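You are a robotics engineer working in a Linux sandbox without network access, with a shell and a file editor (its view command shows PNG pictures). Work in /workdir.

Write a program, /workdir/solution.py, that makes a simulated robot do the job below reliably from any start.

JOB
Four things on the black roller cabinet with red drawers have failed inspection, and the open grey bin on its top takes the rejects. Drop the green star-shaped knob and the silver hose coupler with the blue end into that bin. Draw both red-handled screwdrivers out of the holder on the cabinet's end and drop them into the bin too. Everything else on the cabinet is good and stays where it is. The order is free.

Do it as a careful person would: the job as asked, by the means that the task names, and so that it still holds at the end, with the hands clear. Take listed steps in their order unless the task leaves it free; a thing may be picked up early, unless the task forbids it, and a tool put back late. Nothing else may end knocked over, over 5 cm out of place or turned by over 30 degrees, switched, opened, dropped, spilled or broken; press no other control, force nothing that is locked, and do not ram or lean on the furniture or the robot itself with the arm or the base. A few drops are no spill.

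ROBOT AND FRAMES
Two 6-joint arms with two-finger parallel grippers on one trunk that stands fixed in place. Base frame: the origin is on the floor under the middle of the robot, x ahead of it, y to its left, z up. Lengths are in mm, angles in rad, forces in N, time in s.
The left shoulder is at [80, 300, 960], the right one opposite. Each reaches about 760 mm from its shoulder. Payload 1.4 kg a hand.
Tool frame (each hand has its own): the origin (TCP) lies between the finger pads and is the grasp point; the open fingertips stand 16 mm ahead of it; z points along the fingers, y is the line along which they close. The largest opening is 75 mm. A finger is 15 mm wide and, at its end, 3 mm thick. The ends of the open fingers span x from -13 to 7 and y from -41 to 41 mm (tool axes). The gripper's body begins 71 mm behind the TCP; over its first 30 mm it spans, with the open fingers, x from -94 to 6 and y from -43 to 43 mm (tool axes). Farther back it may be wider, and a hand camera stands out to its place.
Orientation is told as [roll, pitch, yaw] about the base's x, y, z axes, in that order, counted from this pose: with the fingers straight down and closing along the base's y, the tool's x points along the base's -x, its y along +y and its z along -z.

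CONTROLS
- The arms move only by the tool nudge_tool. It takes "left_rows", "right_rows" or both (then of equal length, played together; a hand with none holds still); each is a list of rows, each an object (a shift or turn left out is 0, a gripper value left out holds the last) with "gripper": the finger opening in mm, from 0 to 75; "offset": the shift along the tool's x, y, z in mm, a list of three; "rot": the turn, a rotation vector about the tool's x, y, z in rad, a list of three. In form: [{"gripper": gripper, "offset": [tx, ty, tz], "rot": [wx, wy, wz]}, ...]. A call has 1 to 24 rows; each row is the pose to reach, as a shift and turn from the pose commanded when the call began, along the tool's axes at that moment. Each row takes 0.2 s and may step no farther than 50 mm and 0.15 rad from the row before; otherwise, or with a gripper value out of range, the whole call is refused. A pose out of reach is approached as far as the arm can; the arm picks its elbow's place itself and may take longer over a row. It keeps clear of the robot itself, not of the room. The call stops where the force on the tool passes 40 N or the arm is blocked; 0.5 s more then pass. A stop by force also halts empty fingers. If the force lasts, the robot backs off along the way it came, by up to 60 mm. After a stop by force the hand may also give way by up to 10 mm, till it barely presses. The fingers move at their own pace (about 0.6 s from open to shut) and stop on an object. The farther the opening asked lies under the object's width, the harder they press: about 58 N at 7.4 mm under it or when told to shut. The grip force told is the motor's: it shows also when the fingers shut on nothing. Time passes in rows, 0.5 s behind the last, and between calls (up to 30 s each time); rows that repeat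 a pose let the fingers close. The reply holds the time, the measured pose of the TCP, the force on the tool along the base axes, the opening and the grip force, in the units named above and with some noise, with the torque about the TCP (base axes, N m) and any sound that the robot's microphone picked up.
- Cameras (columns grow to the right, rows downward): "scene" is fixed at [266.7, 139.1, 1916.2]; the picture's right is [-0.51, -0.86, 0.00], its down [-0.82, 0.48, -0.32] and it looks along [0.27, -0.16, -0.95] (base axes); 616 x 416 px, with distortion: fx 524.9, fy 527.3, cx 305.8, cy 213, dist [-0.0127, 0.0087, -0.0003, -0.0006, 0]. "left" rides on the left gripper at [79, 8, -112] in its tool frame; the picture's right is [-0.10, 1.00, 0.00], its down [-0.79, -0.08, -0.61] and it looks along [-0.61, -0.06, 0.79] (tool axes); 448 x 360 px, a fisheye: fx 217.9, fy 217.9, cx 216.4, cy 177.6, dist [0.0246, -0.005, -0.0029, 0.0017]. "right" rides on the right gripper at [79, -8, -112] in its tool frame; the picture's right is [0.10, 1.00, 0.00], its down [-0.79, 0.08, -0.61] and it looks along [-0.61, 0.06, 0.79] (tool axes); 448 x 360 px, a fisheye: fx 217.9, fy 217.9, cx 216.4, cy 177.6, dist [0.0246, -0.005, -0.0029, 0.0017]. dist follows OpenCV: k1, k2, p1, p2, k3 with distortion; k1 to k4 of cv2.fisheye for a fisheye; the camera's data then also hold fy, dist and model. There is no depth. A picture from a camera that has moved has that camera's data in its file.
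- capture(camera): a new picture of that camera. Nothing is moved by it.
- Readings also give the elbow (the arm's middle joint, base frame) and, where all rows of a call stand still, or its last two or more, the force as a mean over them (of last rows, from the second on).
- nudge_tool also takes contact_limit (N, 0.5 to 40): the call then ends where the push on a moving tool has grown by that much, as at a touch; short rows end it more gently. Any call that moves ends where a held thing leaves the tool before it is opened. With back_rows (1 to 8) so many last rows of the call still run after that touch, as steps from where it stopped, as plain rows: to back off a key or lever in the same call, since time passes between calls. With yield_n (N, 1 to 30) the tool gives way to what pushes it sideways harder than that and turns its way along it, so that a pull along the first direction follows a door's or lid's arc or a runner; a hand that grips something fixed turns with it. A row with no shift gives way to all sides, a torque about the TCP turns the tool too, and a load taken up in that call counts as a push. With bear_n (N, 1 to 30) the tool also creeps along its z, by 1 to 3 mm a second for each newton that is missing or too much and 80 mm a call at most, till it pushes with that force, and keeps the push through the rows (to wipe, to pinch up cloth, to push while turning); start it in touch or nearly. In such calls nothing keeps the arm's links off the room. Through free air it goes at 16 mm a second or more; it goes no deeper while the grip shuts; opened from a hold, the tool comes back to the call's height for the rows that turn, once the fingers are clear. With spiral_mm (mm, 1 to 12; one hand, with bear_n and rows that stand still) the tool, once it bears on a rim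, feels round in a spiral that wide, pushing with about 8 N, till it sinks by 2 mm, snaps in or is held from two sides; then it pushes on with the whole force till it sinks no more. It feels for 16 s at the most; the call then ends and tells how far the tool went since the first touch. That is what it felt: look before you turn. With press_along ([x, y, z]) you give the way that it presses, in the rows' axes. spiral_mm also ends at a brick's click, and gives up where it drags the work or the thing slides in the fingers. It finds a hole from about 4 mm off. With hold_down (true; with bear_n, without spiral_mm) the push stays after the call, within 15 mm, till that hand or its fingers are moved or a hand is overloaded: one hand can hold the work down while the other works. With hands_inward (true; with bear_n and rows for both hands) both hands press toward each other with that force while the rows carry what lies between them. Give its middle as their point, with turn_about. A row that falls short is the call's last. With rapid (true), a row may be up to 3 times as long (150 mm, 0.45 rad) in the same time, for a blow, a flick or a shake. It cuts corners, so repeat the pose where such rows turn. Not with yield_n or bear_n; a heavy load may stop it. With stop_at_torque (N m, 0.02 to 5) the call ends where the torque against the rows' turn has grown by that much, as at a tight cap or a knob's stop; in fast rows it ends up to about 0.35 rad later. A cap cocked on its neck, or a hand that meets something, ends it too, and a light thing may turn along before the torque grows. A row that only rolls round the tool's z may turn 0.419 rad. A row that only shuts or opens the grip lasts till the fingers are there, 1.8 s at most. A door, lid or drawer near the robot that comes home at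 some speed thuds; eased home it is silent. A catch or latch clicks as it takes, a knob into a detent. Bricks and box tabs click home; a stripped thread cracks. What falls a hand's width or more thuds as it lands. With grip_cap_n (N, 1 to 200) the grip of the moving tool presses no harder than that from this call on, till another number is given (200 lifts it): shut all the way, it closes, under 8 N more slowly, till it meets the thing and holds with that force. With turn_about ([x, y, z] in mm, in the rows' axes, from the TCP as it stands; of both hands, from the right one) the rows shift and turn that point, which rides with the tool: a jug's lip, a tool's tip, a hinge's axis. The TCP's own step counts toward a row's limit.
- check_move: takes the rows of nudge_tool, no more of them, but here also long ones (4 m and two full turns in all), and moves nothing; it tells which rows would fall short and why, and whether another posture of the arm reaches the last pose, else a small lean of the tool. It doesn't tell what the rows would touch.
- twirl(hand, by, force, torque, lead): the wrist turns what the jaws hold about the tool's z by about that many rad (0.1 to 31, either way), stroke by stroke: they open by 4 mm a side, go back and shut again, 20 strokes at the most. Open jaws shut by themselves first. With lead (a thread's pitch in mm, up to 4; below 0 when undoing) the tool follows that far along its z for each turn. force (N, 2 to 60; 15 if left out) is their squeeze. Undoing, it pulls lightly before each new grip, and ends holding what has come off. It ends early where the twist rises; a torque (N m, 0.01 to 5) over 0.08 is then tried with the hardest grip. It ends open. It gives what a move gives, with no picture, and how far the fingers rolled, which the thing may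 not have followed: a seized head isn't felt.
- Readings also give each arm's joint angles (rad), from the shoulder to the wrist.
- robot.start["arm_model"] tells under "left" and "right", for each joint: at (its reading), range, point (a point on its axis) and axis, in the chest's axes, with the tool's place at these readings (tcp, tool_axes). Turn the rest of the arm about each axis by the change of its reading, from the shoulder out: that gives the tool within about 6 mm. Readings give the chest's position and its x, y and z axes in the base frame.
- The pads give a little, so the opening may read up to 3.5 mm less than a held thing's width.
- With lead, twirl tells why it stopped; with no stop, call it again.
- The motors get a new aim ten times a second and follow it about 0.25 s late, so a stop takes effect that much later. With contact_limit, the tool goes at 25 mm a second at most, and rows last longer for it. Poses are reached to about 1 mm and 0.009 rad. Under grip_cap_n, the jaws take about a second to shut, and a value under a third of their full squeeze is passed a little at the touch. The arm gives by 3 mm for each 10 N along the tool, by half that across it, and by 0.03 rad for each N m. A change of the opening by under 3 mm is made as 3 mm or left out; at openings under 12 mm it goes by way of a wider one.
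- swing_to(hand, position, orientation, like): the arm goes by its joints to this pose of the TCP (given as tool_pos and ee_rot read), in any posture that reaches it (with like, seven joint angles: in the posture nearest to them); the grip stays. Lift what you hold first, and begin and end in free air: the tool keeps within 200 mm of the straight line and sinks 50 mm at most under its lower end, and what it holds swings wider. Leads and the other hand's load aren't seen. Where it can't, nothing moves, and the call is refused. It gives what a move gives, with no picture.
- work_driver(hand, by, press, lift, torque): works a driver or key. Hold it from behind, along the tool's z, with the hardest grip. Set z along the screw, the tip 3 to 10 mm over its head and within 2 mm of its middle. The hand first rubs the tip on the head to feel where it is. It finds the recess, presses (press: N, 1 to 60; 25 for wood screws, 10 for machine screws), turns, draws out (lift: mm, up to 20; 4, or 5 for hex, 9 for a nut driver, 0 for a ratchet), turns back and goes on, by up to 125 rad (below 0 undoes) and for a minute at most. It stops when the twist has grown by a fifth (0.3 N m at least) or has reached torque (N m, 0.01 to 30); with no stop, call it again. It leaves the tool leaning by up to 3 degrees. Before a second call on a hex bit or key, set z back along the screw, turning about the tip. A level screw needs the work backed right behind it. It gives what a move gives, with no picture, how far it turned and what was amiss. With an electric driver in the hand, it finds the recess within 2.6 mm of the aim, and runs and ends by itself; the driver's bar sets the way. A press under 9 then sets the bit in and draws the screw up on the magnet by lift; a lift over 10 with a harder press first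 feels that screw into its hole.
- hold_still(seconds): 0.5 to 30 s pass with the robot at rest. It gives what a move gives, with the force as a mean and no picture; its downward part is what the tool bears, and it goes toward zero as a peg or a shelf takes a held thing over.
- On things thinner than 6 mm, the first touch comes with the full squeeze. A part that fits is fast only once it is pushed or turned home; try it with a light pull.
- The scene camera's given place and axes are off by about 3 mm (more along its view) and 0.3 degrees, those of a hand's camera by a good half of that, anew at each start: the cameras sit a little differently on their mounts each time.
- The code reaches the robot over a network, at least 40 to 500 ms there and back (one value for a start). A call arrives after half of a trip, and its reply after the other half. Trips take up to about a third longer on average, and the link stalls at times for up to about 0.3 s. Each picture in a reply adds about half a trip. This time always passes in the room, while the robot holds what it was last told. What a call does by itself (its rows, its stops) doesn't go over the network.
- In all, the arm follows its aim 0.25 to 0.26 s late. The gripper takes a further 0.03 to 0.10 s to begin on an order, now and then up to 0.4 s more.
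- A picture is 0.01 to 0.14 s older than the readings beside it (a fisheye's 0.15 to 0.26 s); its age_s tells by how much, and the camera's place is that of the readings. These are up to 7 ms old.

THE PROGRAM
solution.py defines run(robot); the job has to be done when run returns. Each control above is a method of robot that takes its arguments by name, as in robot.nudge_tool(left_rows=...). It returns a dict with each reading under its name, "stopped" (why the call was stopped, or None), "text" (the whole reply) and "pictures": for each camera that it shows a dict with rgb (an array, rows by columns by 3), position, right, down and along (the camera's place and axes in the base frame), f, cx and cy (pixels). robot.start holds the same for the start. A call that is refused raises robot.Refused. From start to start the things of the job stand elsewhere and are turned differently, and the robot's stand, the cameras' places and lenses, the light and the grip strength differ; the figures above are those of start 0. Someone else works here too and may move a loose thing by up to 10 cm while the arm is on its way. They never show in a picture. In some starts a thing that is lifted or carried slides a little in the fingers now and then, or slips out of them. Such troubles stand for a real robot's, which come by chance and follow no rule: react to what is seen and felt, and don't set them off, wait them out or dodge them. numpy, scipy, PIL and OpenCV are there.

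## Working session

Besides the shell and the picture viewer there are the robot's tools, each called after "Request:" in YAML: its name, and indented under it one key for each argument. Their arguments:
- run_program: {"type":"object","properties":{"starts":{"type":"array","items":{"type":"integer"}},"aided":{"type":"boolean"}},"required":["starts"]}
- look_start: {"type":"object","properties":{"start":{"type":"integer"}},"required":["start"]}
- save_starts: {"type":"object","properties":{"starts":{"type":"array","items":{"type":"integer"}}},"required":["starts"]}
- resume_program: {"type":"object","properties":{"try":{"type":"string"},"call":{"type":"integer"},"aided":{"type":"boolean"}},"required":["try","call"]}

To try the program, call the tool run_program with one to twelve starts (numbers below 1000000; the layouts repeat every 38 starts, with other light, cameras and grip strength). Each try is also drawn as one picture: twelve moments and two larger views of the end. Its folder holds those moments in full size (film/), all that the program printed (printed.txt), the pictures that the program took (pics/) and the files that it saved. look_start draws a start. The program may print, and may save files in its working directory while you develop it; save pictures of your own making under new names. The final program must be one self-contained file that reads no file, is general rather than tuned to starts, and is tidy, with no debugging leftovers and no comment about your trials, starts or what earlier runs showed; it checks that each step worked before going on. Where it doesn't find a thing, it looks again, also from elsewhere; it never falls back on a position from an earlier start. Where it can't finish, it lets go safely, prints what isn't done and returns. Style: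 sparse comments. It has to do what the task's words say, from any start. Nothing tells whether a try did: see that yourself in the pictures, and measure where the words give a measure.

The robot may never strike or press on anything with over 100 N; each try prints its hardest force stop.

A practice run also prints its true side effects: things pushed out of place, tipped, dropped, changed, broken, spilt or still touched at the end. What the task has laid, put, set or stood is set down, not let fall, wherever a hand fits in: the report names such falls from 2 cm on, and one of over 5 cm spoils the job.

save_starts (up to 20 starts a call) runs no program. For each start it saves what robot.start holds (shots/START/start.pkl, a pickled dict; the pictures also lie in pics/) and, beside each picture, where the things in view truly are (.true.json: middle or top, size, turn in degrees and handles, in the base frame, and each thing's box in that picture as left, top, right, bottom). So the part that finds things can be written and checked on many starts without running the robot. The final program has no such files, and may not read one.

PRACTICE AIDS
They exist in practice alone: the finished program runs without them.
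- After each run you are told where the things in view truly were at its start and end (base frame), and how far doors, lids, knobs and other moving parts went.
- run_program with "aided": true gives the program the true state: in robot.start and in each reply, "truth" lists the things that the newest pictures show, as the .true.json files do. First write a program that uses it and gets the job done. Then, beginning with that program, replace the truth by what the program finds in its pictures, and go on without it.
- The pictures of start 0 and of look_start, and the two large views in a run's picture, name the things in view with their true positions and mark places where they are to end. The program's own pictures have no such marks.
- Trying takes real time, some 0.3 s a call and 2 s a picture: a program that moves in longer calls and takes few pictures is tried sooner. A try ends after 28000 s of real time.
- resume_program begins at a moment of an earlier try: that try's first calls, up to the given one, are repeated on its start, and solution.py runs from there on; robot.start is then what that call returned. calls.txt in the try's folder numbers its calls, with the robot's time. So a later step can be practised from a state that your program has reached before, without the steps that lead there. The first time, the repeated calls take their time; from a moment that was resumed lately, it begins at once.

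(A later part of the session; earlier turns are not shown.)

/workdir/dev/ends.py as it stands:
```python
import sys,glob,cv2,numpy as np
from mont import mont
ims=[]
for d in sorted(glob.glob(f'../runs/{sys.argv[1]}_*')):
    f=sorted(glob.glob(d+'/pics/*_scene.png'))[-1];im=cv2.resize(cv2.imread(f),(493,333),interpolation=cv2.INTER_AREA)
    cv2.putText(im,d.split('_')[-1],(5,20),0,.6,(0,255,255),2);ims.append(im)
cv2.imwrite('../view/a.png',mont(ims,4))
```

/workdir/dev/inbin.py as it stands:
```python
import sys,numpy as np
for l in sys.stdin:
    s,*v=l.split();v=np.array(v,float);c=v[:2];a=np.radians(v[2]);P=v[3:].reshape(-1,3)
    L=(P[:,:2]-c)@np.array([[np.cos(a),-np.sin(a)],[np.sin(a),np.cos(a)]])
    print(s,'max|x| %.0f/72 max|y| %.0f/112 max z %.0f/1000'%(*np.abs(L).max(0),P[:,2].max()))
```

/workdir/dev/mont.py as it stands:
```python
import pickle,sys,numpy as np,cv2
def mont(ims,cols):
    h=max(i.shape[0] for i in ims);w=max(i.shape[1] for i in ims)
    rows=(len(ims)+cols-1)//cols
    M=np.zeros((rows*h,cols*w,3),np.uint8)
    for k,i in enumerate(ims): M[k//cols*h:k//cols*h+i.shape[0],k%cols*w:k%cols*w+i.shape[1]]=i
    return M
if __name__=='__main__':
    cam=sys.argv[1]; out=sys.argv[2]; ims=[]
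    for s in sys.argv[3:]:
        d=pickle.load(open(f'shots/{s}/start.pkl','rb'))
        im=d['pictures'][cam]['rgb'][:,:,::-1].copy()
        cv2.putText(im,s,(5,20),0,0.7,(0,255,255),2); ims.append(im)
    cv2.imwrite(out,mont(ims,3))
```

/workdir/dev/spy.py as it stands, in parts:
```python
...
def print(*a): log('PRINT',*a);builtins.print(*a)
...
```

Request:
run_program:
  starts: [1571,1610,1649,1688,1727,1766,1807,1846,1886,1925,1971,2013]

```text
start 1571: the program ran to its end; ended at 278 s after 116 calls; force stops 0; side effects: none; picture: runs/023_start1571/film.png
truly, at the start (base frame, mm): quick coupler middle [361.0, -152.0, 932.0], turned 75.0 degrees; order bin middle [595.0, -13.0, 950.0], turned -140.0 degrees; star knob middle [359.0, -29.0, 910.0], turned -7.0 degrees; screwdriver middle [424.0, 139.0, 910.0], turned 153.0 degrees; screwdriver middle [448.0, 164.0, 910.0], turned 153.0 degrees; impact socket middle [410.0, -177.0, 813.0], turned 45.0 degrees; impact socket middle [375.0, -141.0, 813.0], turned 45.0 degrees; impact socket middle [339.0, -106.0, 813.0], turned 45.0 degrees; top cabinet drawer middle [568.0, -274.0, 810.0], slid to 0.0 (shut 0.0, open 360.0); bearing flange middle [601.0, -339.0, 930.0], turned 45.0 degrees; fifth cabinet drawer middle [568.0, -273.0, 730.0], slid to 0.0 (shut 0.0, open 360.0); fourth cabinet drawer middle [568.0, -273.0, 650.0], slid to 0.0 (shut 0.0, open 360.0); shop rag middle [652.0, -262.0, 912.0], its own corners [[736.0, -290.0, 901.0], [679.0, -206.0, 901.0], [569.0, -291.0, 936.0], [657.0, -214.0, 906.0]], 44% lying open; push rod middle [684.0, -402.0, 904.0], turned 60.0 degrees; third cabinet drawer middle [561.0, -281.0, 546.0], slid to 0.0 (shut 0.0, open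 360.0)
truly, at the end (base frame, mm): quick coupler middle [557.0, -51.0, 936.0], turned -129.0 degrees; order bin middle [594.0, -13.0, 950.0], turned -140.0 degrees; star knob middle [596.0, 10.0, 942.0], turned 47.0 degrees; screwdriver middle [579.0, -21.0, 916.0], turned -68.0 degrees; screwdriver middle [611.0, -11.0, 916.0], turned -75.0 degrees; bearing flange middle [601.0, -339.0, 930.0], turned 45.0 degrees
truly, parts that move: top cabinet drawer slides from 0 (shut) to 360 (open) mm: 0 at the start, 0 to 0 on the way, 0 at the end; fifth cabinet drawer slides from 0 (shut) to 360 (open) mm: 0 at the start, 0 to 0 on the way, 0 at the end; fourth cabinet drawer slides from 0 (shut) to 360 (open) mm: 0 at the start, 0 to 0 on the way, 0 at the end; third cabinet drawer slides from 0 (shut) to 360 (open) mm: 0 at the start, 0 to 0 on the way, 0 at the end; wrench socket turns from 0 (shut) to 360 (open) degrees: -0 at the start, -0 to -0 on the way, -0 at the end; wrench trigger slides from 0 (shut) to 6 (open) mm: -0 at the start, -0 to -0 on the way, -0 at the end
The coupler is not where it was.
In the bin: 2 screwdriver.
In the bin: 1 coupler.
In the bin: 1 knob.

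start 1610: the program ran to its end; ended at 266 s after 112 calls; force stops 0; side effects: none; picture: runs/023_start1610/film.png
truly, at the start (base frame, mm): quick coupler middle [376.0, -276.0, 932.0], turned -103.0 degrees; order bin middle [559.0, 6.0, 950.0], turned 96.0 degrees; star knob middle [399.0, -178.0, 910.0], turned 62.0 degrees; screwdriver middle [301.0, -2.0, 910.0], turned -162.0 degrees; screwdriver middle [301.0, 33.0, 910.0], turned -162.0 degrees; top cabinet drawer middle [695.0, -192.0, 810.0], slid to 0.0 (shut 0.0, open 360.0); fifth cabinet drawer middle [695.0, -191.0, 730.0], slid to 0.0 (shut 0.0, open 360.0); bearing flange middle [765.0, -215.0, 930.0], turned 90.0 degrees; fourth cabinet drawer middle [695.0, -191.0, 650.0], slid to 0.0 (shut 0.0, open 360.0)
truly, at the end (base frame, mm): quick coupler middle [468.0, -2.0, 928.0], turned 35.0 degrees; order bin middle [560.0, 7.0, 950.0], turned 96.0 degrees; star knob middle [522.0, -6.0, 920.0], turned 92.0 degrees; screwdriver middle [560.0, -16.0, 916.0], turned -152.0 degrees; screwdriver middle [556.0, 30.0, 916.0], turned -163.0 degrees
truly, parts that move: top cabinet drawer slides from 0 (shut) to 360 (open) mm: 0 at the start, 0 to 0 on the way, 0 at the end; fifth cabinet drawer slides from 0 (shut) to 360 (open) mm: 0 at the start, 0 to 0 on the way, 0 at the end; fourth cabinet drawer slides from 0 (shut) to 360 (open) mm: 0 at the start, 0 to 0 on the way, 0 at the end; wrench socket turns from 0 (shut) to 360 (open) degrees: -0 at the start, -0 to -0 on the way, -0 at the end; wrench trigger slides from 0 (shut) to 6 (open) mm: -0 at the start, -0 to -0 on the way, -0 at the end; wrench direction slider slides from 0 (shut) to 16 (open) mm: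 0 at the start, 0 to 0 on the way, 0 at the end
The knob slipped out while it was lifted.
In the bin: 2 screwdriver.
In the bin: 1 coupler.
In the bin: 1 knob.

start 1649: the program ran to its end; ended at 301 s after 112 calls; force stops 0; side effects: none; picture: runs/023_start1649/film.png
truly, at the start (base frame, mm): quick coupler middle [472.0, -47.0, 932.0], turned -108.0 degrees; order bin middle [645.0, 48.0, 950.0], turned -52.0 degrees; star knob middle [459.0, 68.0, 910.0], turned 116.0 degrees; screwdriver middle [530.0, 245.0, 910.0], turned 153.0 degrees; screwdriver middle [554.0, 270.0, 910.0], turned 153.0 degrees; impact socket middle [516.0, -71.0, 813.0], turned 45.0 degrees; impact socket middle [481.0, -35.0, 813.0], turned 45.0 degrees; impact socket middle [445.0, 0.0, 813.0], turned 45.0 degrees; top cabinet drawer middle [674.0, -168.0, 810.0], slid to 0.0 (shut 0.0, open 360.0); bearing flange middle [707.0, -233.0, 930.0], turned 45.0 degrees; fifth cabinet drawer middle [674.0, -167.0, 730.0], slid to 0.0 (shut 0.0, open 360.0); fourth cabinet drawer middle [674.0, -167.0, 650.0], slid to 0.0 (shut 0.0, open 360.0); shop rag middle [758.0, -156.0, 912.0], its own corners [[842.0, -184.0, 901.0], [785.0, -100.0, 901.0], [675.0, -185.0, 936.0], [763.0, -108.0, 906.0]], 44% lying open; push rod middle [790.0, -296.0, 904.0], turned 60.0 degrees; wrench battery pack middle [818.0, -433.0, 969.0], turned 145.0 degrees; third cabinet drawer middle [667.0, -175.0, 546.0], slid to 0.0 (shut 0.0, open 360.0)
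truly, at the end (base frame, mm): quick coupler middle [613.0, 32.0, 921.0], turned -61.0 degrees; order bin middle [646.0, 47.0, 950.0], turned -52.0 degrees; star knob middle [666.0, 82.0, 914.0], turned 165.0 degrees; screwdriver middle [612.0, 89.0, 916.0], turned 45.0 degrees; screwdriver middle [666.0, 28.0, 916.0], turned 53.0 degrees
truly, parts that move: top cabinet drawer slides from 0 (shut) to 360 (open) mm: 0 at the start, 0 to 0 on the way, 0 at the end; fifth cabinet drawer slides from 0 (shut) to 360 (open) mm: 0 at the start, 0 to 0 on the way, 0 at the end; fourth cabinet drawer slides from 0 (shut) to 360 (open) mm: 0 at the start, 0 to 0 on the way, 0 at the end; third cabinet drawer slides from 0 (shut) to 360 (open) mm: 0 at the start, 0 to 0 on the way, 0 at the end; wrench socket turns from 0 (shut) to 360 (open) degrees: -0 at the start, -0 to -0 on the way, -0 at the end; wrench trigger slides from 0 (shut) to 6 (open) mm: -0 at the start, -0 to -0 on the way, -0 at the end; wrench direction slider slides from 0 (shut) to 16 (open) mm: 0 at the start, 0 to 0 on the way, 0 at the end
The coupler could not be gripped.
In the bin: 2 screwdriver.
In the bin: 1 coupler.
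In the bin: 1 knob.

start 1688: the program ran to its end; ended at 302 s after 137 calls; force stops 0; side effects: none; picture: runs/023_start1688/film.png
truly, at the start (base frame, mm): quick coupler middle [387.0, -78.0, 932.0], turned -145.0 degrees; order bin middle [593.0, -141.0, 950.0], turned -54.0 degrees; star knob middle [492.0, 33.0, 910.0], turned -130.0 degrees; screwdriver middle [494.0, 139.0, 910.0], turned 153.0 degrees; screwdriver middle [519.0, 164.0, 910.0], turned 153.0 degrees; top cabinet drawer middle [639.0, -274.0, 810.0], slid to 0.0 (shut 0.0, open 360.0); fifth cabinet drawer middle [639.0, -273.0, 730.0], slid to 0.0 (shut 0.0, open 360.0); bearing flange middle [672.0, -339.0, 930.0], turned 45.0 degrees; fourth cabinet drawer middle [639.0, -273.0, 650.0], slid to 0.0 (shut 0.0, open 360.0); shop rag middle [722.0, -262.0, 912.0], its own corners [[806.0, -290.0, 901.0], [750.0, -206.0, 901.0], [639.0, -291.0, 936.0], [728.0, -214.0, 906.0]], 44% lying open
truly, at the end (base frame, mm): quick coupler middle [590.0, -86.0, 921.0], turned -49.0 degrees; order bin middle [594.0, -142.0, 950.0], turned -54.0 degrees; star knob middle [657.0, -150.0, 914.0], turned -7.0 degrees; screwdriver middle [584.0, -134.0, 916.0], turned 54.0 degrees; screwdriver middle [610.0, -143.0, 916.0], turned 64.0 degrees; bearing flange middle [672.0, -339.0, 930.0], turned 45.0 degrees
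truly, parts that move: top cabinet drawer slides from 0 (shut) to 360 (open) mm: 0 at the start, 0 to 0 on the way, 0 at the end; fifth cabinet drawer slides from 0 (shut) to 360 (open) mm: 0 at the start, 0 to 0 on the way, 0 at the end; fourth cabinet drawer slides from 0 (shut) to 360 (open) mm: 0 at the start, 0 to 0 on the way, 0 at the end; wrench socket turns from 0 (shut) to 360 (open) degrees: -0 at the start, -0 to -0 on the way, -0 at the end; wrench trigger slides from 0 (shut) to 6 (open) mm: -0 at the start, -0 to -0 on the way, -0 at the end; wrench direction slider slides from 0 (shut) to 16 (open) mm: 0 at the start, 0 to 0 on the way, 0 at the end
In the bin: 2 screwdriver.
In the bin: 1 coupler.
In the bin: 1 knob.

start 1727: the program ran to its end; ended at 214 s after 91 calls; force stops 0; side effects: none; picture: runs/023_start1727/film.png
truly, at the start (base frame, mm): quick coupler middle [472.0, 83.0, 932.0], turned -65.0 degrees; order bin middle [572.0, -29.0, 950.0], turned 130.0 degrees; star knob middle [551.0, 151.0, 910.0], turned -125.0 degrees; screwdriver middle [530.0, 245.0, 910.0], turned 153.0 degrees; screwdriver middle [554.0, 270.0, 910.0], turned 153.0 degrees; impact socket middle [516.0, -71.0, 813.0], turned 45.0 degrees; impact socket middle [481.0, -35.0, 813.0], turned 45.0 degrees; impact socket middle [445.0, 0.0, 813.0], turned 45.0 degrees; top cabinet drawer middle [674.0, -168.0, 810.0], slid to 0.0 (shut 0.0, open 360.0); bearing flange middle [707.0, -233.0, 930.0], turned 45.0 degrees; fifth cabinet drawer middle [674.0, -167.0, 730.0], slid to 0.0 (shut 0.0, open 360.0); fourth cabinet drawer middle [674.0, -167.0, 650.0], slid to 0.0 (shut 0.0, open 360.0); shop rag middle [758.0, -156.0, 912.0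], its own corners [[842.0, -184.0, 901.0], [785.0, -100.0, 901.0], [675.0, -185.0, 936.0], [763.0, -108.0, 906.0]], 44% lying open; push rod middle [790.0, -296.0, 904.0], turned 60.0 degrees; wrench battery pack middle [818.0, -433.0, 969.0], turned 145.0 degrees
truly, at the end (base frame, mm): quick coupler middle [522.0, -44.0, 926.0], turned -111.0 degrees; order bin middle [572.0, -30.0, 950.0], turned 130.0 degrees; star knob middle [562.0, -34.0, 928.0], turned -112.0 degrees; screwdriver middle [542.0, 4.0, 916.0], turned -139.0 degrees; screwdriver middle [593.0, -58.0, 916.0], turned -125.0 degrees
truly, parts that move: top cabinet drawer slides from 0 (shut) to 360 (open) mm: 0 at the start, 0 to 0 on the way, 0 at the end; fifth cabinet drawer slides from 0 (shut) to 360 (open) mm: 0 at the start, 0 to 0 on the way, 0 at the end; fourth cabinet drawer slides from 0 (shut) to 360 (open) mm: 0 at the start, 0 to 0 on the way, 0 at the end; wrench socket turns from 0 (shut) to 360 (open) degrees: -0 at the start, -0 to -0 on the way, -0 at the end; wrench trigger slides from 0 (shut) to 6 (open) mm: -0 at the start, -0 to -0 on the way, -0 at the end
In the bin: 2 screwdriver.
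In the bin: 1 coupler.
In the bin: 1 knob.

start 1766: the program ran to its end; ended at 210 s after 96 calls; force stops 0; side effects: none; picture: runs/023_start1766/film.png
truly, at the start (base frame, mm): quick coupler middle [448.0, -63.0, 932.0], turned -135.0 degrees; order bin middle [620.0, 52.0, 950.0], turned -143.0 degrees; star knob middle [415.0, 16.0, 910.0], turned 23.0 degrees; screwdriver middle [494.0, 210.0, 910.0], turned 153.0 degrees; screwdriver middle [519.0, 235.0, 910.0], turned 153.0 degrees; impact socket middle [445.0, -71.0, 813.0], turned 45.0 degrees; impact socket middle [410.0, -35.0, 813.0], turned 45.0 degrees; top cabinet drawer middle [639.0, -203.0, 810.0], slid to 0.0 (shut 0.0, open 360.0); bearing flange middle [672.0, -269.0, 930.0], turned 45.0 degrees; fifth cabinet drawer middle [639.0, -202.0, 730.0], slid to 0.0 (shut 0.0, open 360.0); fourth cabinet drawer middle [639.0, -202.0, 650.0], slid to 0.0 (shut 0.0, open 360.0); shop rag middle [722.0, -191.0, 912.0], its own corners [[806.0, -219.0, 901.0], [750.0, -136.0, 901.0], [639.0, -220.0, 936.0], [728.0, -143.0, 906.0]], 44% lying open; push rod middle [754.0, -331.0, 904.0], turned 60.0 degrees
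truly, at the end (base frame, mm): quick coupler middle [668.0, -7.0, 921.0], turned -164.0 degrees; order bin middle [621.0, 52.0, 950.0], turned -143.0 degrees; star knob middle [625.0, 35.0, 935.0], turned 38.0 degrees; screwdriver middle [602.0, 47.0, 916.0], turned -78.0 degrees; screwdriver middle [632.0, 43.0, 916.0], turned -85.0 degrees
truly, parts that move: top cabinet drawer slides from 0 (shut) to 360 (open) mm: 0 at the start, 0 to 0 on the way, 0 at the end; fifth cabinet drawer slides from 0 (shut) to 360 (open) mm: 0 at the start, 0 to 0 on the way, 0 at the end; fourth cabinet drawer slides from 0 (shut) to 360 (open) mm: 0 at the start, 0 to 0 on the way, 0 at the end; wrench socket turns from 0 (shut) to 360 (open) degrees: -0 at the start, -0 to -0 on the way, -0 at the end; wrench trigger slides from 0 (shut) to 6 (open) mm: -0 at the start, -0 to -0 on the way, -0 at the end; wrench direction slider slides from 0 (shut) to 16 (open) mm: 0 at the start, 0 to 0 on the way, 0 at the end
In the bin: 2 screwdriver.
In the bin: 1 coupler.
In the bin: 1 knob.

start 1807: the program ran to its end; ended at 270 s after 116 calls; force stops 0; side effects: none; picture: runs/023_start1807/film.png
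truly, at the start (base frame, mm): quick coupler middle [356.0, -95.0, 932.0], turned 84.0 degrees; order bin middle [582.0, -127.0, 950.0], turned -140.0 degrees; star knob middle [503.0, 24.0, 910.0], turned 136.0 degrees; screwdriver middle [494.0, 139.0, 910.0], turned 153.0 degrees; screwdriver middle [519.0, 164.0, 910.0], turned 153.0 degrees; top cabinet drawer middle [639.0, -274.0, 810.0], slid to 0.0 (shut 0.0, open 360.0); fifth cabinet drawer middle [639.0, -273.0, 730.0], slid to 0.0 (shut 0.0, open 360.0); bearing flange middle [672.0, -339.0, 930.0], turned 45.0 degrees; fourth cabinet drawer middle [639.0, -273.0, 650.0], slid to 0.0 (shut 0.0, open 360.0); shop rag middle [722.0, -262.0, 912.0], its own corners [[806.0, -290.0, 901.0], [750.0, -206.0, 901.0], [639.0, -291.0, 936.0], [728.0, -214.0, 906.0]], 44% lying open
truly, at the end (base frame, mm): quick coupler middle [587.0, -189.0, 921.0], turned 13.0 degrees; order bin middle [582.0, -127.0, 950.0], turned -141.0 degrees; star knob middle [551.0, -136.0, 914.0], turned 174.0 degrees; screwdriver middle [599.0, -126.0, 916.0], turned -76.0 degrees; screwdriver middle [611.0, -104.0, 950.0], turned -59.0 degrees; bearing flange middle [672.0, -339.0, 930.0], turned 45.0 degrees
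truly, parts that move: top cabinet drawer slides from 0 (shut) to 360 (open) mm: 0 at the start, 0 to 0 on the way, 0 at the end; fifth cabinet drawer slides from 0 (shut) to 360 (open) mm: 0 at the start, 0 to 0 on the way, 0 at the end; fourth cabinet drawer slides from 0 (shut) to 360 (open) mm: 0 at the start, 0 to 0 on the way, 0 at the end; wrench socket turns from 0 (shut) to 360 (open) degrees: -0 at the start, -0 to -0 on the way, -0 at the end; wrench trigger slides from 0 (shut) to 6 (open) mm: -0 at the start, -0 to -0 on the way, -0 at the end; wrench direction slider slides from 0 (shut) to 16 (open) mm: 0 at the start, 0 to 0 on the way, 0 at the end
The knob could not be gripped.
In the bin: 2 screwdriver.
In the bin: 1 coupler.
In the bin: 1 knob.

start 1846: the program ran to its end; ended at 232 s after 90 calls; force stops 0; side effects: none; picture: runs/023_start1846/film.png
truly, at the start (base frame, mm): quick coupler middle [505.0, -192.0, 932.0], turned 176.0 degrees; order bin middle [551.0, 0.0, 950.0], turned 0.0 degrees; star knob middle [424.0, -58.0, 910.0], turned -91.0 degrees; screwdriver middle [351.0, 48.0, 910.0], turned -162.0 degrees; screwdriver middle [351.0, 83.0, 910.0], turned -162.0 degrees
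truly, at the end (base frame, mm): quick coupler middle [530.0, -11.0, 934.0], turned 130.0 degrees; order bin middle [551.0, 1.0, 950.0], turned 0.0 degrees; star knob middle [542.0, 49.0, 922.0], turned -96.0 degrees; screwdriver middle [577.0, 6.0, 916.0], turned 108.0 degrees; screwdriver middle [500.0, 0.0, 916.0], turned 99.0 degrees
truly, parts that move: wrench socket turns from 0 (shut) to 360 (open) degrees: -0 at the start, -0 to -0 on the way, -0 at the end; wrench trigger slides from 0 (shut) to 6 (open) mm: -0 at the start, -0 to -0 on the way, -0 at the end; wrench direction slider slides from 0 (shut) to 16 (open) mm: 0 at the start, 0 to 0 on the way, 0 at the end; top cabinet drawer slides from 0 (shut) to 360 (open) mm: 0 at the start, 0 to 0 on the way, 0 at the end; fifth cabinet drawer slides from 0 (shut) to 360 (open) mm: 0 at the start, 0 to 0 on the way, 0 at the end; fourth cabinet drawer slides from 0 (shut) to 360 (open) mm: 0 at the start, 0 to 0 on the way, 0 at the end
In the bin: 2 screwdriver.
In the bin: 1 coupler.
In the bin: 1 knob.

start 1886: the program ran to its end; ended at 208 s after 100 calls; force stops 0; side effects: none; picture: runs/023_start1886/film.png
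truly, at the start (base frame, mm): quick coupler middle [389.0, -37.0, 932.0], turned 96.0 degrees; order bin middle [552.0, 42.0, 950.0], turned 135.0 degrees; star knob middle [431.0, 101.0, 910.0], turned -9.0 degrees; screwdriver middle [459.0, 245.0, 910.0], turned 153.0 degrees; screwdriver middle [484.0, 270.0, 910.0], turned 153.0 degrees; impact socket middle [445.0, -71.0, 813.0], turned 45.0 degrees; impact socket middle [410.0, -35.0, 813.0], turned 45.0 degrees; impact socket middle [375.0, 0.0, 813.0], turned 45.0 degrees; top cabinet drawer middle [603.0, -168.0, 810.0], slid to 0.0 (shut 0.0, open 360.0); bearing flange middle [636.0, -233.0, 930.0], turned 45.0 degrees; fifth cabinet drawer middle [604.0, -167.0, 730.0], slid to 0.0 (shut 0.0, open 360.0); fourth cabinet drawer middle [604.0, -167.0, 650.0], slid to 0.0 (shut 0.0, open 360.0); shop rag middle [687.0, -156.0, 912.0], its own corners [[771.0, -184.0, 901.0], [715.0, -100.0, 901.0], [604.0, -185.0, 936.0], [693.0, -108.0, 906.0]], 44% lying open; push rod middle [719.0, -296.0, 904.0], turned 60.0 degrees
truly, at the end (base frame, mm): quick coupler middle [481.0, 26.0, 921.0], turned 96.0 degrees; order bin middle [552.0, 42.0, 950.0], turned 135.0 degrees; star knob middle [540.0, 12.0, 926.0], turned 8.0 degrees; screwdriver middle [586.0, 9.0, 916.0], turned -142.0 degrees; screwdriver middle [561.0, 25.0, 920.0], turned -112.0 degrees
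truly, parts that move: top cabinet drawer slides from 0 (shut) to 360 (open) mm: 0 at the start, 0 to 0 on the way, 0 at the end; fifth cabinet drawer slides from 0 (shut) to 360 (open) mm: 0 at the start, 0 to 0 on the way, 0 at the end; fourth cabinet drawer slides from 0 (shut) to 360 (open) mm: 0 at the start, 0 to 0 on the way, 0 at the end; wrench socket turns from 0 (shut) to 360 (open) degrees: -0 at the start, -0 to -0 on the way, -0 at the end; wrench trigger slides from 0 (shut) to 6 (open) mm: -0 at the start, -0 to -0 on the way, -0 at the end
In the bin: 2 screwdriver.
In the bin: 1 coupler.
In the bin: 1 knob.

start 1925: the program ran to its end; ended at 293 s after 114 calls; force stops 0; side effects: none; picture: runs/023_start1925/film.png
truly, at the start (base frame, mm): quick coupler middle [352.0, 13.0, 932.0], turned -162.0 degrees; order bin middle [550.0, 6.0, 950.0], turned -44.0 degrees; star knob middle [347.0, 105.0, 910.0], turned -37.0 degrees; screwdriver middle [424.0, 281.0, 910.0], turned 153.0 degrees; screwdriver middle [448.0, 305.0, 910.0], turned 153.0 degrees; impact socket middle [445.0, -71.0, 813.0], turned 45.0 degrees; impact socket middle [410.0, -35.0, 813.0], turned 45.0 degrees; bearing flange middle [601.0, -198.0, 930.0], turned 45.0 degrees; impact socket middle [375.0, 0.0, 813.0], turned 45.0 degrees; top cabinet drawer middle [568.0, -132.0, 810.0], slid to 0.0 (shut 0.0, open 360.0); impact socket middle [339.0, 35.0, 813.0], turned 45.0 degrees; fifth cabinet drawer middle [568.0, -132.0, 730.0], slid to 0.0 (shut 0.0, open 360.0); push rod middle [684.0, -260.0, 904.0], turned 60.0 degrees; fourth cabinet drawer middle [568.0, -132.0, 650.0], slid to 0.0 (shut 0.0, open 360.0); shop rag middle [652.0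, -120.0, 912.0], its own corners [[736.0, -148.0, 901.0], [679.0, -65.0, 901.0], [569.0, -150.0, 936.0], [657.0, -72.0, 906.0]], 44% lying open; wrench battery pack middle [712.0, -398.0, 969.0], turned 145.0 degrees
truly, at the end (base frame, mm): quick coupler middle [601.0, 4.0, 927.0], turned -133.0 degrees; order bin middle [551.0, 3.0, 950.0], turned -44.0 degrees; star knob middle [517.0, -34.0, 914.0], turned -27.0 degrees; screwdriver middle [592.0, -35.0, 916.0], turned 41.0 degrees; screwdriver middle [515.0, 37.0, 916.0], turned 52.0 degrees; bearing flange middle [601.0, -198.0, 930.0], turned 45.0 degrees; wrench battery pack middle [712.0, -398.0, 969.0], turned 145.0 degrees
truly, parts that move: top cabinet drawer slides from 0 (shut) to 360 (open) mm: 0 at the start, 0 to 0 on the way, 0 at the end; fifth cabinet drawer slides from 0 (shut) to 360 (open) mm: 0 at the start, 0 to 0 on the way, 0 at the end; fourth cabinet drawer slides from 0 (shut) to 360 (open) mm: 0 at the start, 0 to 0 on the way, 0 at the end; wrench socket turns from 0 (shut) to 360 (open) degrees: -0 at the start, -0 to -0 on the way, -0 at the end; wrench trigger slides from 0 (shut) to 6 (open) mm: -0 at the start, -0 to -0 on the way, -0 at the end; wrench direction slider slides from 0 (shut) to 16 (open) mm: 0 at the start, 0 to 0 on the way, 0 at the end; third cabinet drawer slides from 0 (shut) to 360 (open) mm: 0 at the start, 0 to 0 on the way, 0 at the end
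The coupler is not where it was.
In the bin: 2 screwdriver.
In the bin: 1 coupler.
In the bin: 1 knob.

start 1971: the program ran to its end; ended at 252 s after 109 calls; force stops 0; side effects: none; picture: runs/023_start1971/film.png
truly, at the start (base frame, mm): quick coupler middle [367.0, -11.0, 932.0], turned -122.0 degrees; order bin middle [578.0, 30.0, 950.0], turned 145.0 degrees; star knob middle [454.0, 121.0, 910.0], turned -140.0 degrees; screwdriver middle [459.0, 245.0, 910.0], turned 153.0 degrees; screwdriver middle [484.0, 270.0, 910.0], turned 153.0 degrees; impact socket middle [410.0, -35.0, 813.0], turned 45.0 degrees; impact socket middle [375.0, 0.0, 813.0], turned 45.0 degrees; top cabinet drawer middle [603.0, -168.0, 810.0], slid to 0.0 (shut 0.0, open 360.0); bearing flange middle [636.0, -233.0, 930.0], turned 45.0 degrees; fifth cabinet drawer middle [604.0, -167.0, 730.0], slid to 0.0 (shut 0.0, open 360.0); fourth cabinet drawer middle [604.0, -167.0, 650.0], slid to 0.0 (shut 0.0, open 360.0); shop rag middle [687.0, -156.0, 912.0], its own corners [[771.0, -184.0, 901.0], [715.0, -100.0, 901.0], [604.0, -185.0, 936.0], [693.0, -108.0, 906.0]], 44% lying open; push rod middle [719.0, -296.0, 904.0], turned 60.0 degrees
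truly, at the end (base frame, mm): quick coupler middle [550.0, 3.0, 956.0], turned -163.0 degrees; order bin middle [579.0, 31.0, 950.0], turned 144.0 degrees; star knob middle [539.0, 0.0, 914.0], turned -147.0 degrees; screwdriver middle [617.0, 4.0, 916.0], turned -114.0 degrees; screwdriver middle [582.0, 27.0, 916.0], turned -101.0 degrees
truly, parts that move: top cabinet drawer slides from 0 (shut) to 360 (open) mm: 0 at the start, 0 to 0 on the way, 0 at the end; fifth cabinet drawer slides from 0 (shut) to 360 (open) mm: 0 at the start, 0 to 0 on the way, 0 at the end; fourth cabinet drawer slides from 0 (shut) to 360 (open) mm: 0 at the start, 0 to 0 on the way, 0 at the end; wrench socket turns from 0 (shut) to 360 (open) degrees: -0 at the start, -0 to -0 on the way, -0 at the end; wrench trigger slides from 0 (shut) to 6 (open) mm: -0 at the start, -0 to -0 on the way, -0 at the end; wrench direction slider slides from 0 (shut) to 16 (open) mm: 0 at the start, 0 to 0 on the way, 0 at the end; third cabinet drawer slides from 0 (shut) to 360 (open) mm: 0 at the start, 0 to 0 on the way, 0 at the end
The coupler is not where it was.
In the bin: 2 screwdriver.
In the bin: 1 coupler.
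In the bin: 1 knob.

start 2013: the program ran to its end; ended at 289 s after 135 calls; force stops 0; side effects: none; picture: runs/023_start2013/film.png
truly, at the start (base frame, mm): quick coupler middle [387.0, -38.0, 932.0], turned -27.0 degrees; order bin middle [565.0, 28.0, 950.0], turned 146.0 degrees; star knob middle [383.0, 65.0, 910.0], turned 158.0 degrees; screwdriver middle [459.0, 245.0, 910.0], turned 153.0 degrees; screwdriver middle [484.0, 270.0, 910.0], turned 153.0 degrees; impact socket middle [445.0, -71.0, 813.0], turned 45.0 degrees; impact socket middle [410.0, -35.0, 813.0], turned 45.0 degrees; impact socket middle [375.0, 0.0, 813.0], turned 45.0 degrees; top cabinet drawer middle [603.0, -168.0, 810.0], slid to 0.0 (shut 0.0, open 360.0); bearing flange middle [636.0, -233.0, 930.0], turned 45.0 degrees; fifth cabinet drawer middle [604.0, -167.0, 730.0], slid to 0.0 (shut 0.0, open 360.0); fourth cabinet drawer middle [604.0, -167.0, 650.0], slid to 0.0 (shut 0.0, open 360.0); shop rag middle [687.0, -156.0, 912.0], its own corners [[771.0, -184.0, 901.0], [715.0, -100.0, 901.0], [604.0, -185.0, 936.0], [693.0, -108.0, 906.0]], 44% lying open; push rod middle [719.0, -296.0, 904.0], turned 60.0 degrees
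truly, at the end (base frame, mm): quick coupler middle [484.0, -32.0, 921.0], turned 59.0 degrees; order bin middle [564.0, 26.0, 950.0], turned 146.0 degrees; star knob middle [527.0, -1.0, 914.0], turned 157.0 degrees; screwdriver middle [592.0, 9.0, 916.0], turned -106.0 degrees; screwdriver middle [561.0, 14.0, 916.0], turned -93.0 degrees
truly, parts that move: top cabinet drawer slides from 0 (shut) to 360 (open) mm: 0 at the start, 0 to 0 on the way, 0 at the end; fifth cabinet drawer slides from 0 (shut) to 360 (open) mm: 0 at the start, 0 to 0 on the way, 0 at the end; fourth cabinet drawer slides from 0 (shut) to 360 (open) mm: 0 at the start, 0 to 0 on the way, 0 at the end; wrench socket turns from 0 (shut) to 360 (open) degrees: -0 at the start, -0 to -0 on the way, -0 at the end; wrench trigger slides from 0 (shut) to 6 (open) mm: -0 at the start, -0 to -0 on the way, -0 at the end; third cabinet drawer slides from 0 (shut) to 360 (open) mm: 0 at the start, 0 to 0 on the way, 0 at the end; wrench direction slider slides from 0 (shut) to 16 (open) mm: 0 at the start, 0 to 0 on the way, 0 at the end
The coupler slipped out while it was lifted.
The knob could not be gripped.
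In the bin: 2 screwdriver.
In the bin: 1 coupler.
In the bin: 1 knob.
```

```bash
cd /workdir/dev && python3 inbin.py <<'E'
1571 594 -13 -140 557 -51 936 596 10 942 579 -21 916 611 -11 916
1610 560 7 96 468 -2 928 522 -6 920 560 -16 916 556 30 916
1649 646 47 -52 613 32 921 666 82 914 612 89 916 666 28 916
1688 594 -142 -54 590 -86 921 657 -150 914 584 -134 916 610 -143 916
1727 572 -30 130 522 -44 926 562 -34 928 542 4 916 593 -58 916
1766 621 52 -143 668 -7 921 625 35 935 602 47 916 632 43 916
1807 582 -127 -141 587 -189 921 551 -136 914 599 -126 916 611 -104 950
1846 551 1 0 530 -11 934 542 49 922 577 6 916 500 0 916
1886 552 42 135 481 26 921 540 12 926 586 9 916 561 25 920
1925 551 3 -44 601 4 927 517 -34 914 592 -35 916 515 37 916
1971 579 31 144 550 3 956 539 0 914 617 4 916 582 27 916
2013 564 26 146 484 -32 921 527 -1 914 592 9 916 561 14 916
E
python3 ends.py 023
```

```text
1571 max|x| 53/72 max|y| 16/112 max z 942/1000
1610 max|x| 23/72 max|y| 92/112 max z 928/1000
1649 max|x| 54/72 max|y| 37/112 max z 921/1000
1688 max|x| 48/72 max|y| 46/112 max z 921/1000
1727 max|x| 45/72 max|y| 47/112 max z 928/1000
1766 max|x| 18/72 max|y| 75/112 max z 935/1000
1807 max|x| 37/72 max|y| 51/112 max z 950/1000
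1846 max|x| 51/72 max|y| 48/112 max z 934/1000
1886 max|x| 47/72 max|y| 62/112 max z 926/1000
1925 max|x| 56/72 max|y| 50/112 max z 927/1000
1971 max|x| 47/72 max|y| 49/112 max z 956/1000
2013 max|x| 34/72 max|y| 93/112 max z 921/1000
```

View /workdir/view/a.png

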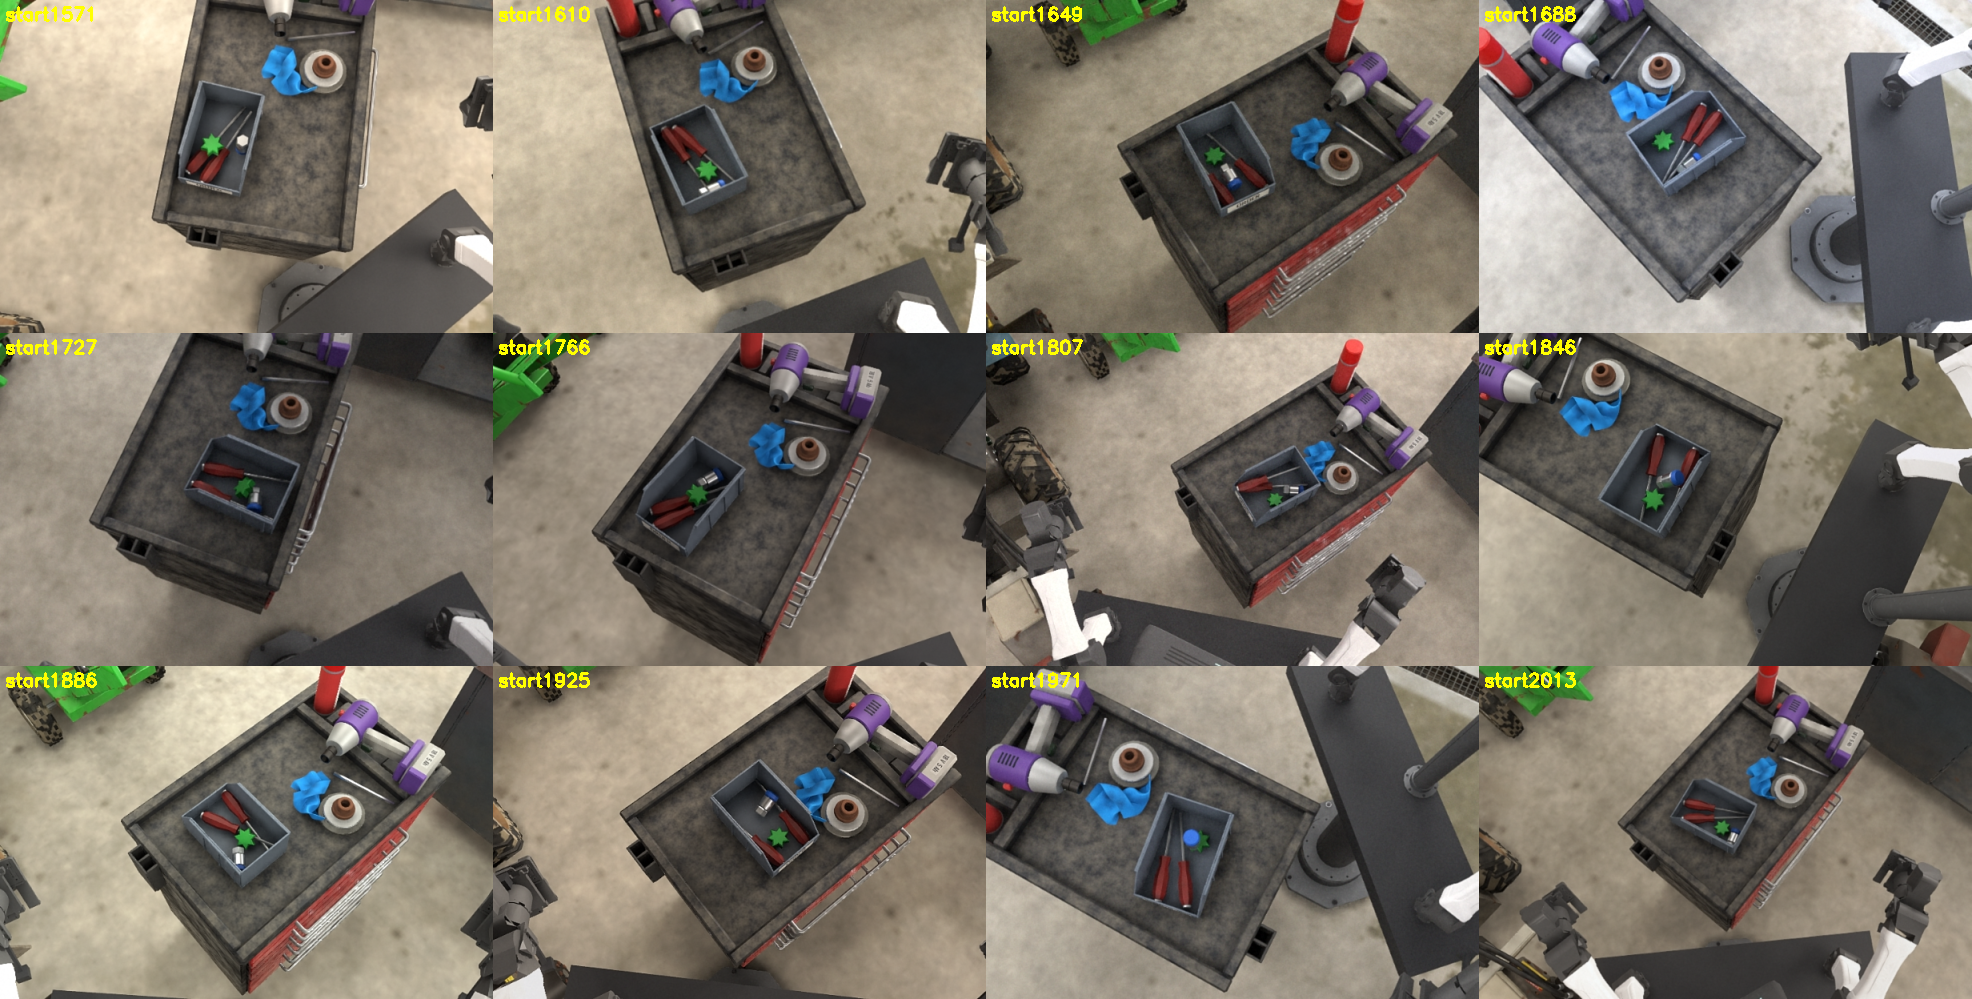

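View /workdir/runs/023_start1807/film.png

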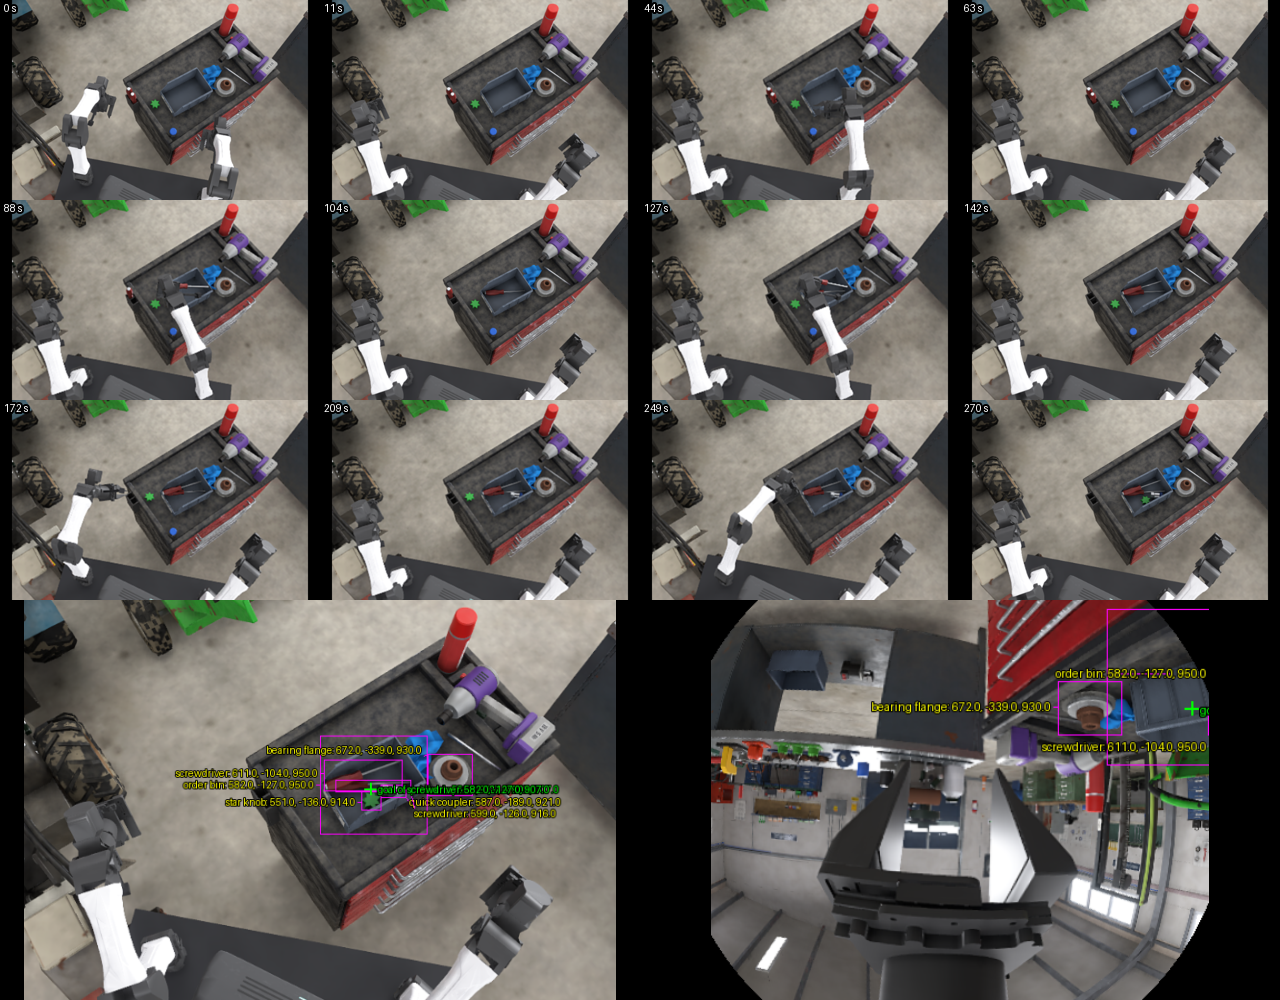

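```bash
cd /workdir/dev && python3 - <<'E'
import cv2,glob
from mont import mont
d='../runs/023_start1807/pics/'
S=sorted(glob.glob(d+'*_scene.png'));H=sorted(glob.glob(d+'*_left.png')+glob.glob(d+'*_right.png'))
print(S[-1],H[-5:])
a=cv2.resize(cv2.imread(S[-1])[125:255,290:440],None,fx=4.5,fy=4.5,interpolation=cv2.INTER_CUBIC)
cv2.imwrite('../view/a.png',mont([a]+[cv2.resize(cv2.imread(h),None,fx=1.5,fy=1.5) for h in H[-4:-2]],3))
E
```

```text
../runs/023_start1807/pics/145_scene.png ['../runs/023_start1807/pics/117_left.png', '../runs/023_start1807/pics/121_left.png', '../runs/023_start1807/pics/123_left.png', '../runs/023_start1807/pics/125_left.png', '../runs/023_start1807/pics/129_left.png']
```

View /workdir/view/a.png

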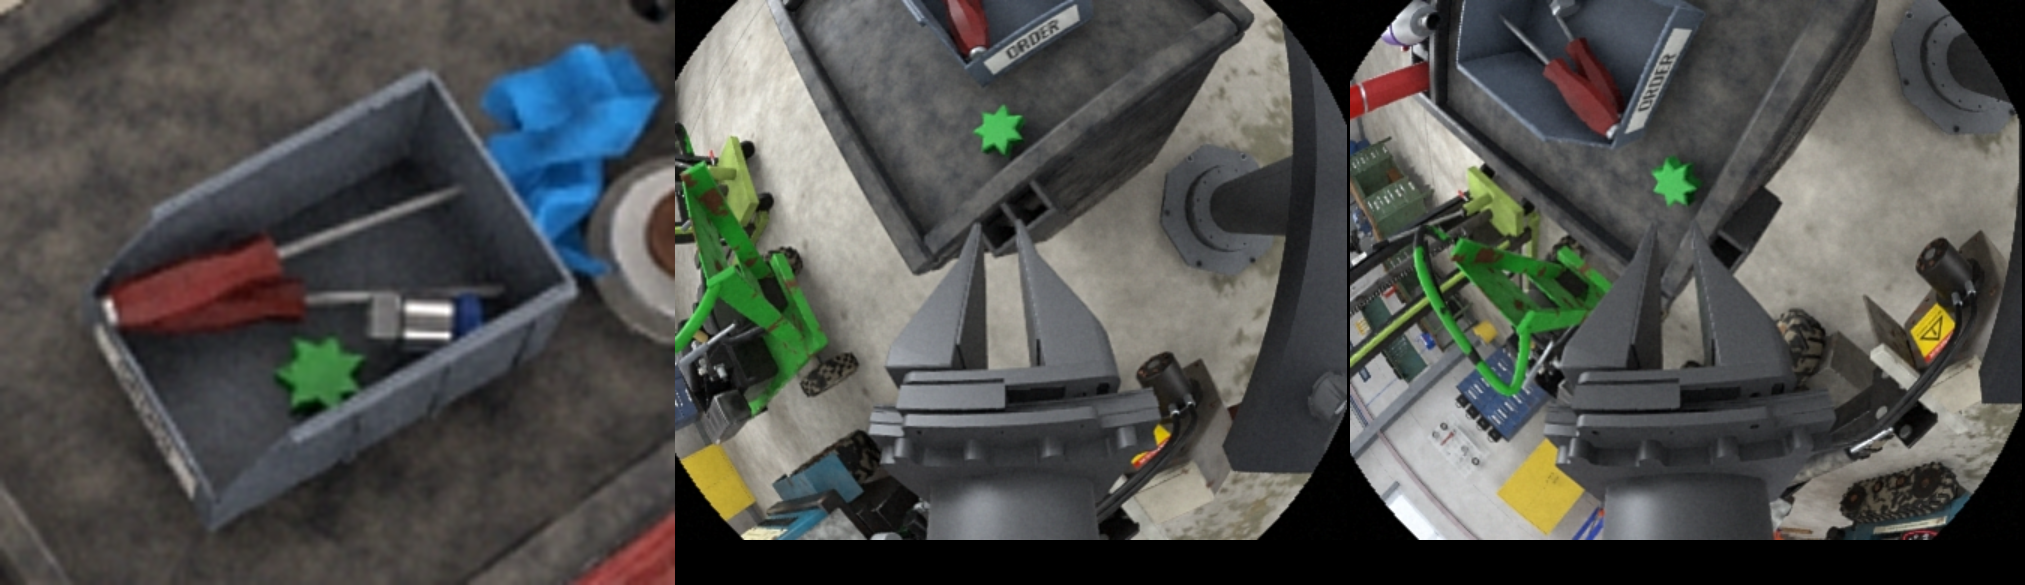

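```bash
cd /workdir && wc -l solution.py && python3 -m py_compile solution.py && echo compiled && md5sum solution.py && ls -la --time-style=full-iso solution.py && (find . -path ./dev -prune -o -name 'solution.py' -print | grep 023 | head -3 | xargs -r md5sum); ls -d --time-style=full-iso -l */ | tail -8; grep -nE "open\(|imread|imwrite|pickle|truth|np\.load|np\.save" solution.py
```

```text
1432 solution.py
compiled
5ac635cf7f58bed875d5205d4dcc2fc1  solution.py
-rw-r--r-- 1 agent agent 68998 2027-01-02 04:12:47.986614956 +0000 solution.py
5ac635cf7f58bed875d5205d4dcc2fc1  ./runs/023_start1846/solution.py
5ac635cf7f58bed875d5205d4dcc2fc1  ./runs/023_start1971/solution.py
5ac635cf7f58bed875d5205d4dcc2fc1  ./runs/023_start2013/solution.py
drwxr-xr-x   2 agent agent 4096 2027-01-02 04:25:45.045276628 +0000 __pycache__/
drwxr-xr-x   4 agent agent 4096 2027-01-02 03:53:08.184366976 +0000 dev/
drwxr-xr-x   2 agent agent 4096 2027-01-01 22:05:15.692653784 +0000 pics/
drwxr-xr-x 120 agent agent 4096 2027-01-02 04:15:50.982621644 +0000 runs/
drwxr-xr-x  40 agent agent 4096 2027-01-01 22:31:18.372710899 +0000 shots/
drwxr-xr-x   3 agent agent 4096 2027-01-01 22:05:15.684988852 +0000 start0/
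drwxr-xr-x   2 agent agent 4096 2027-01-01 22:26:13.992699774 +0000 view/
```

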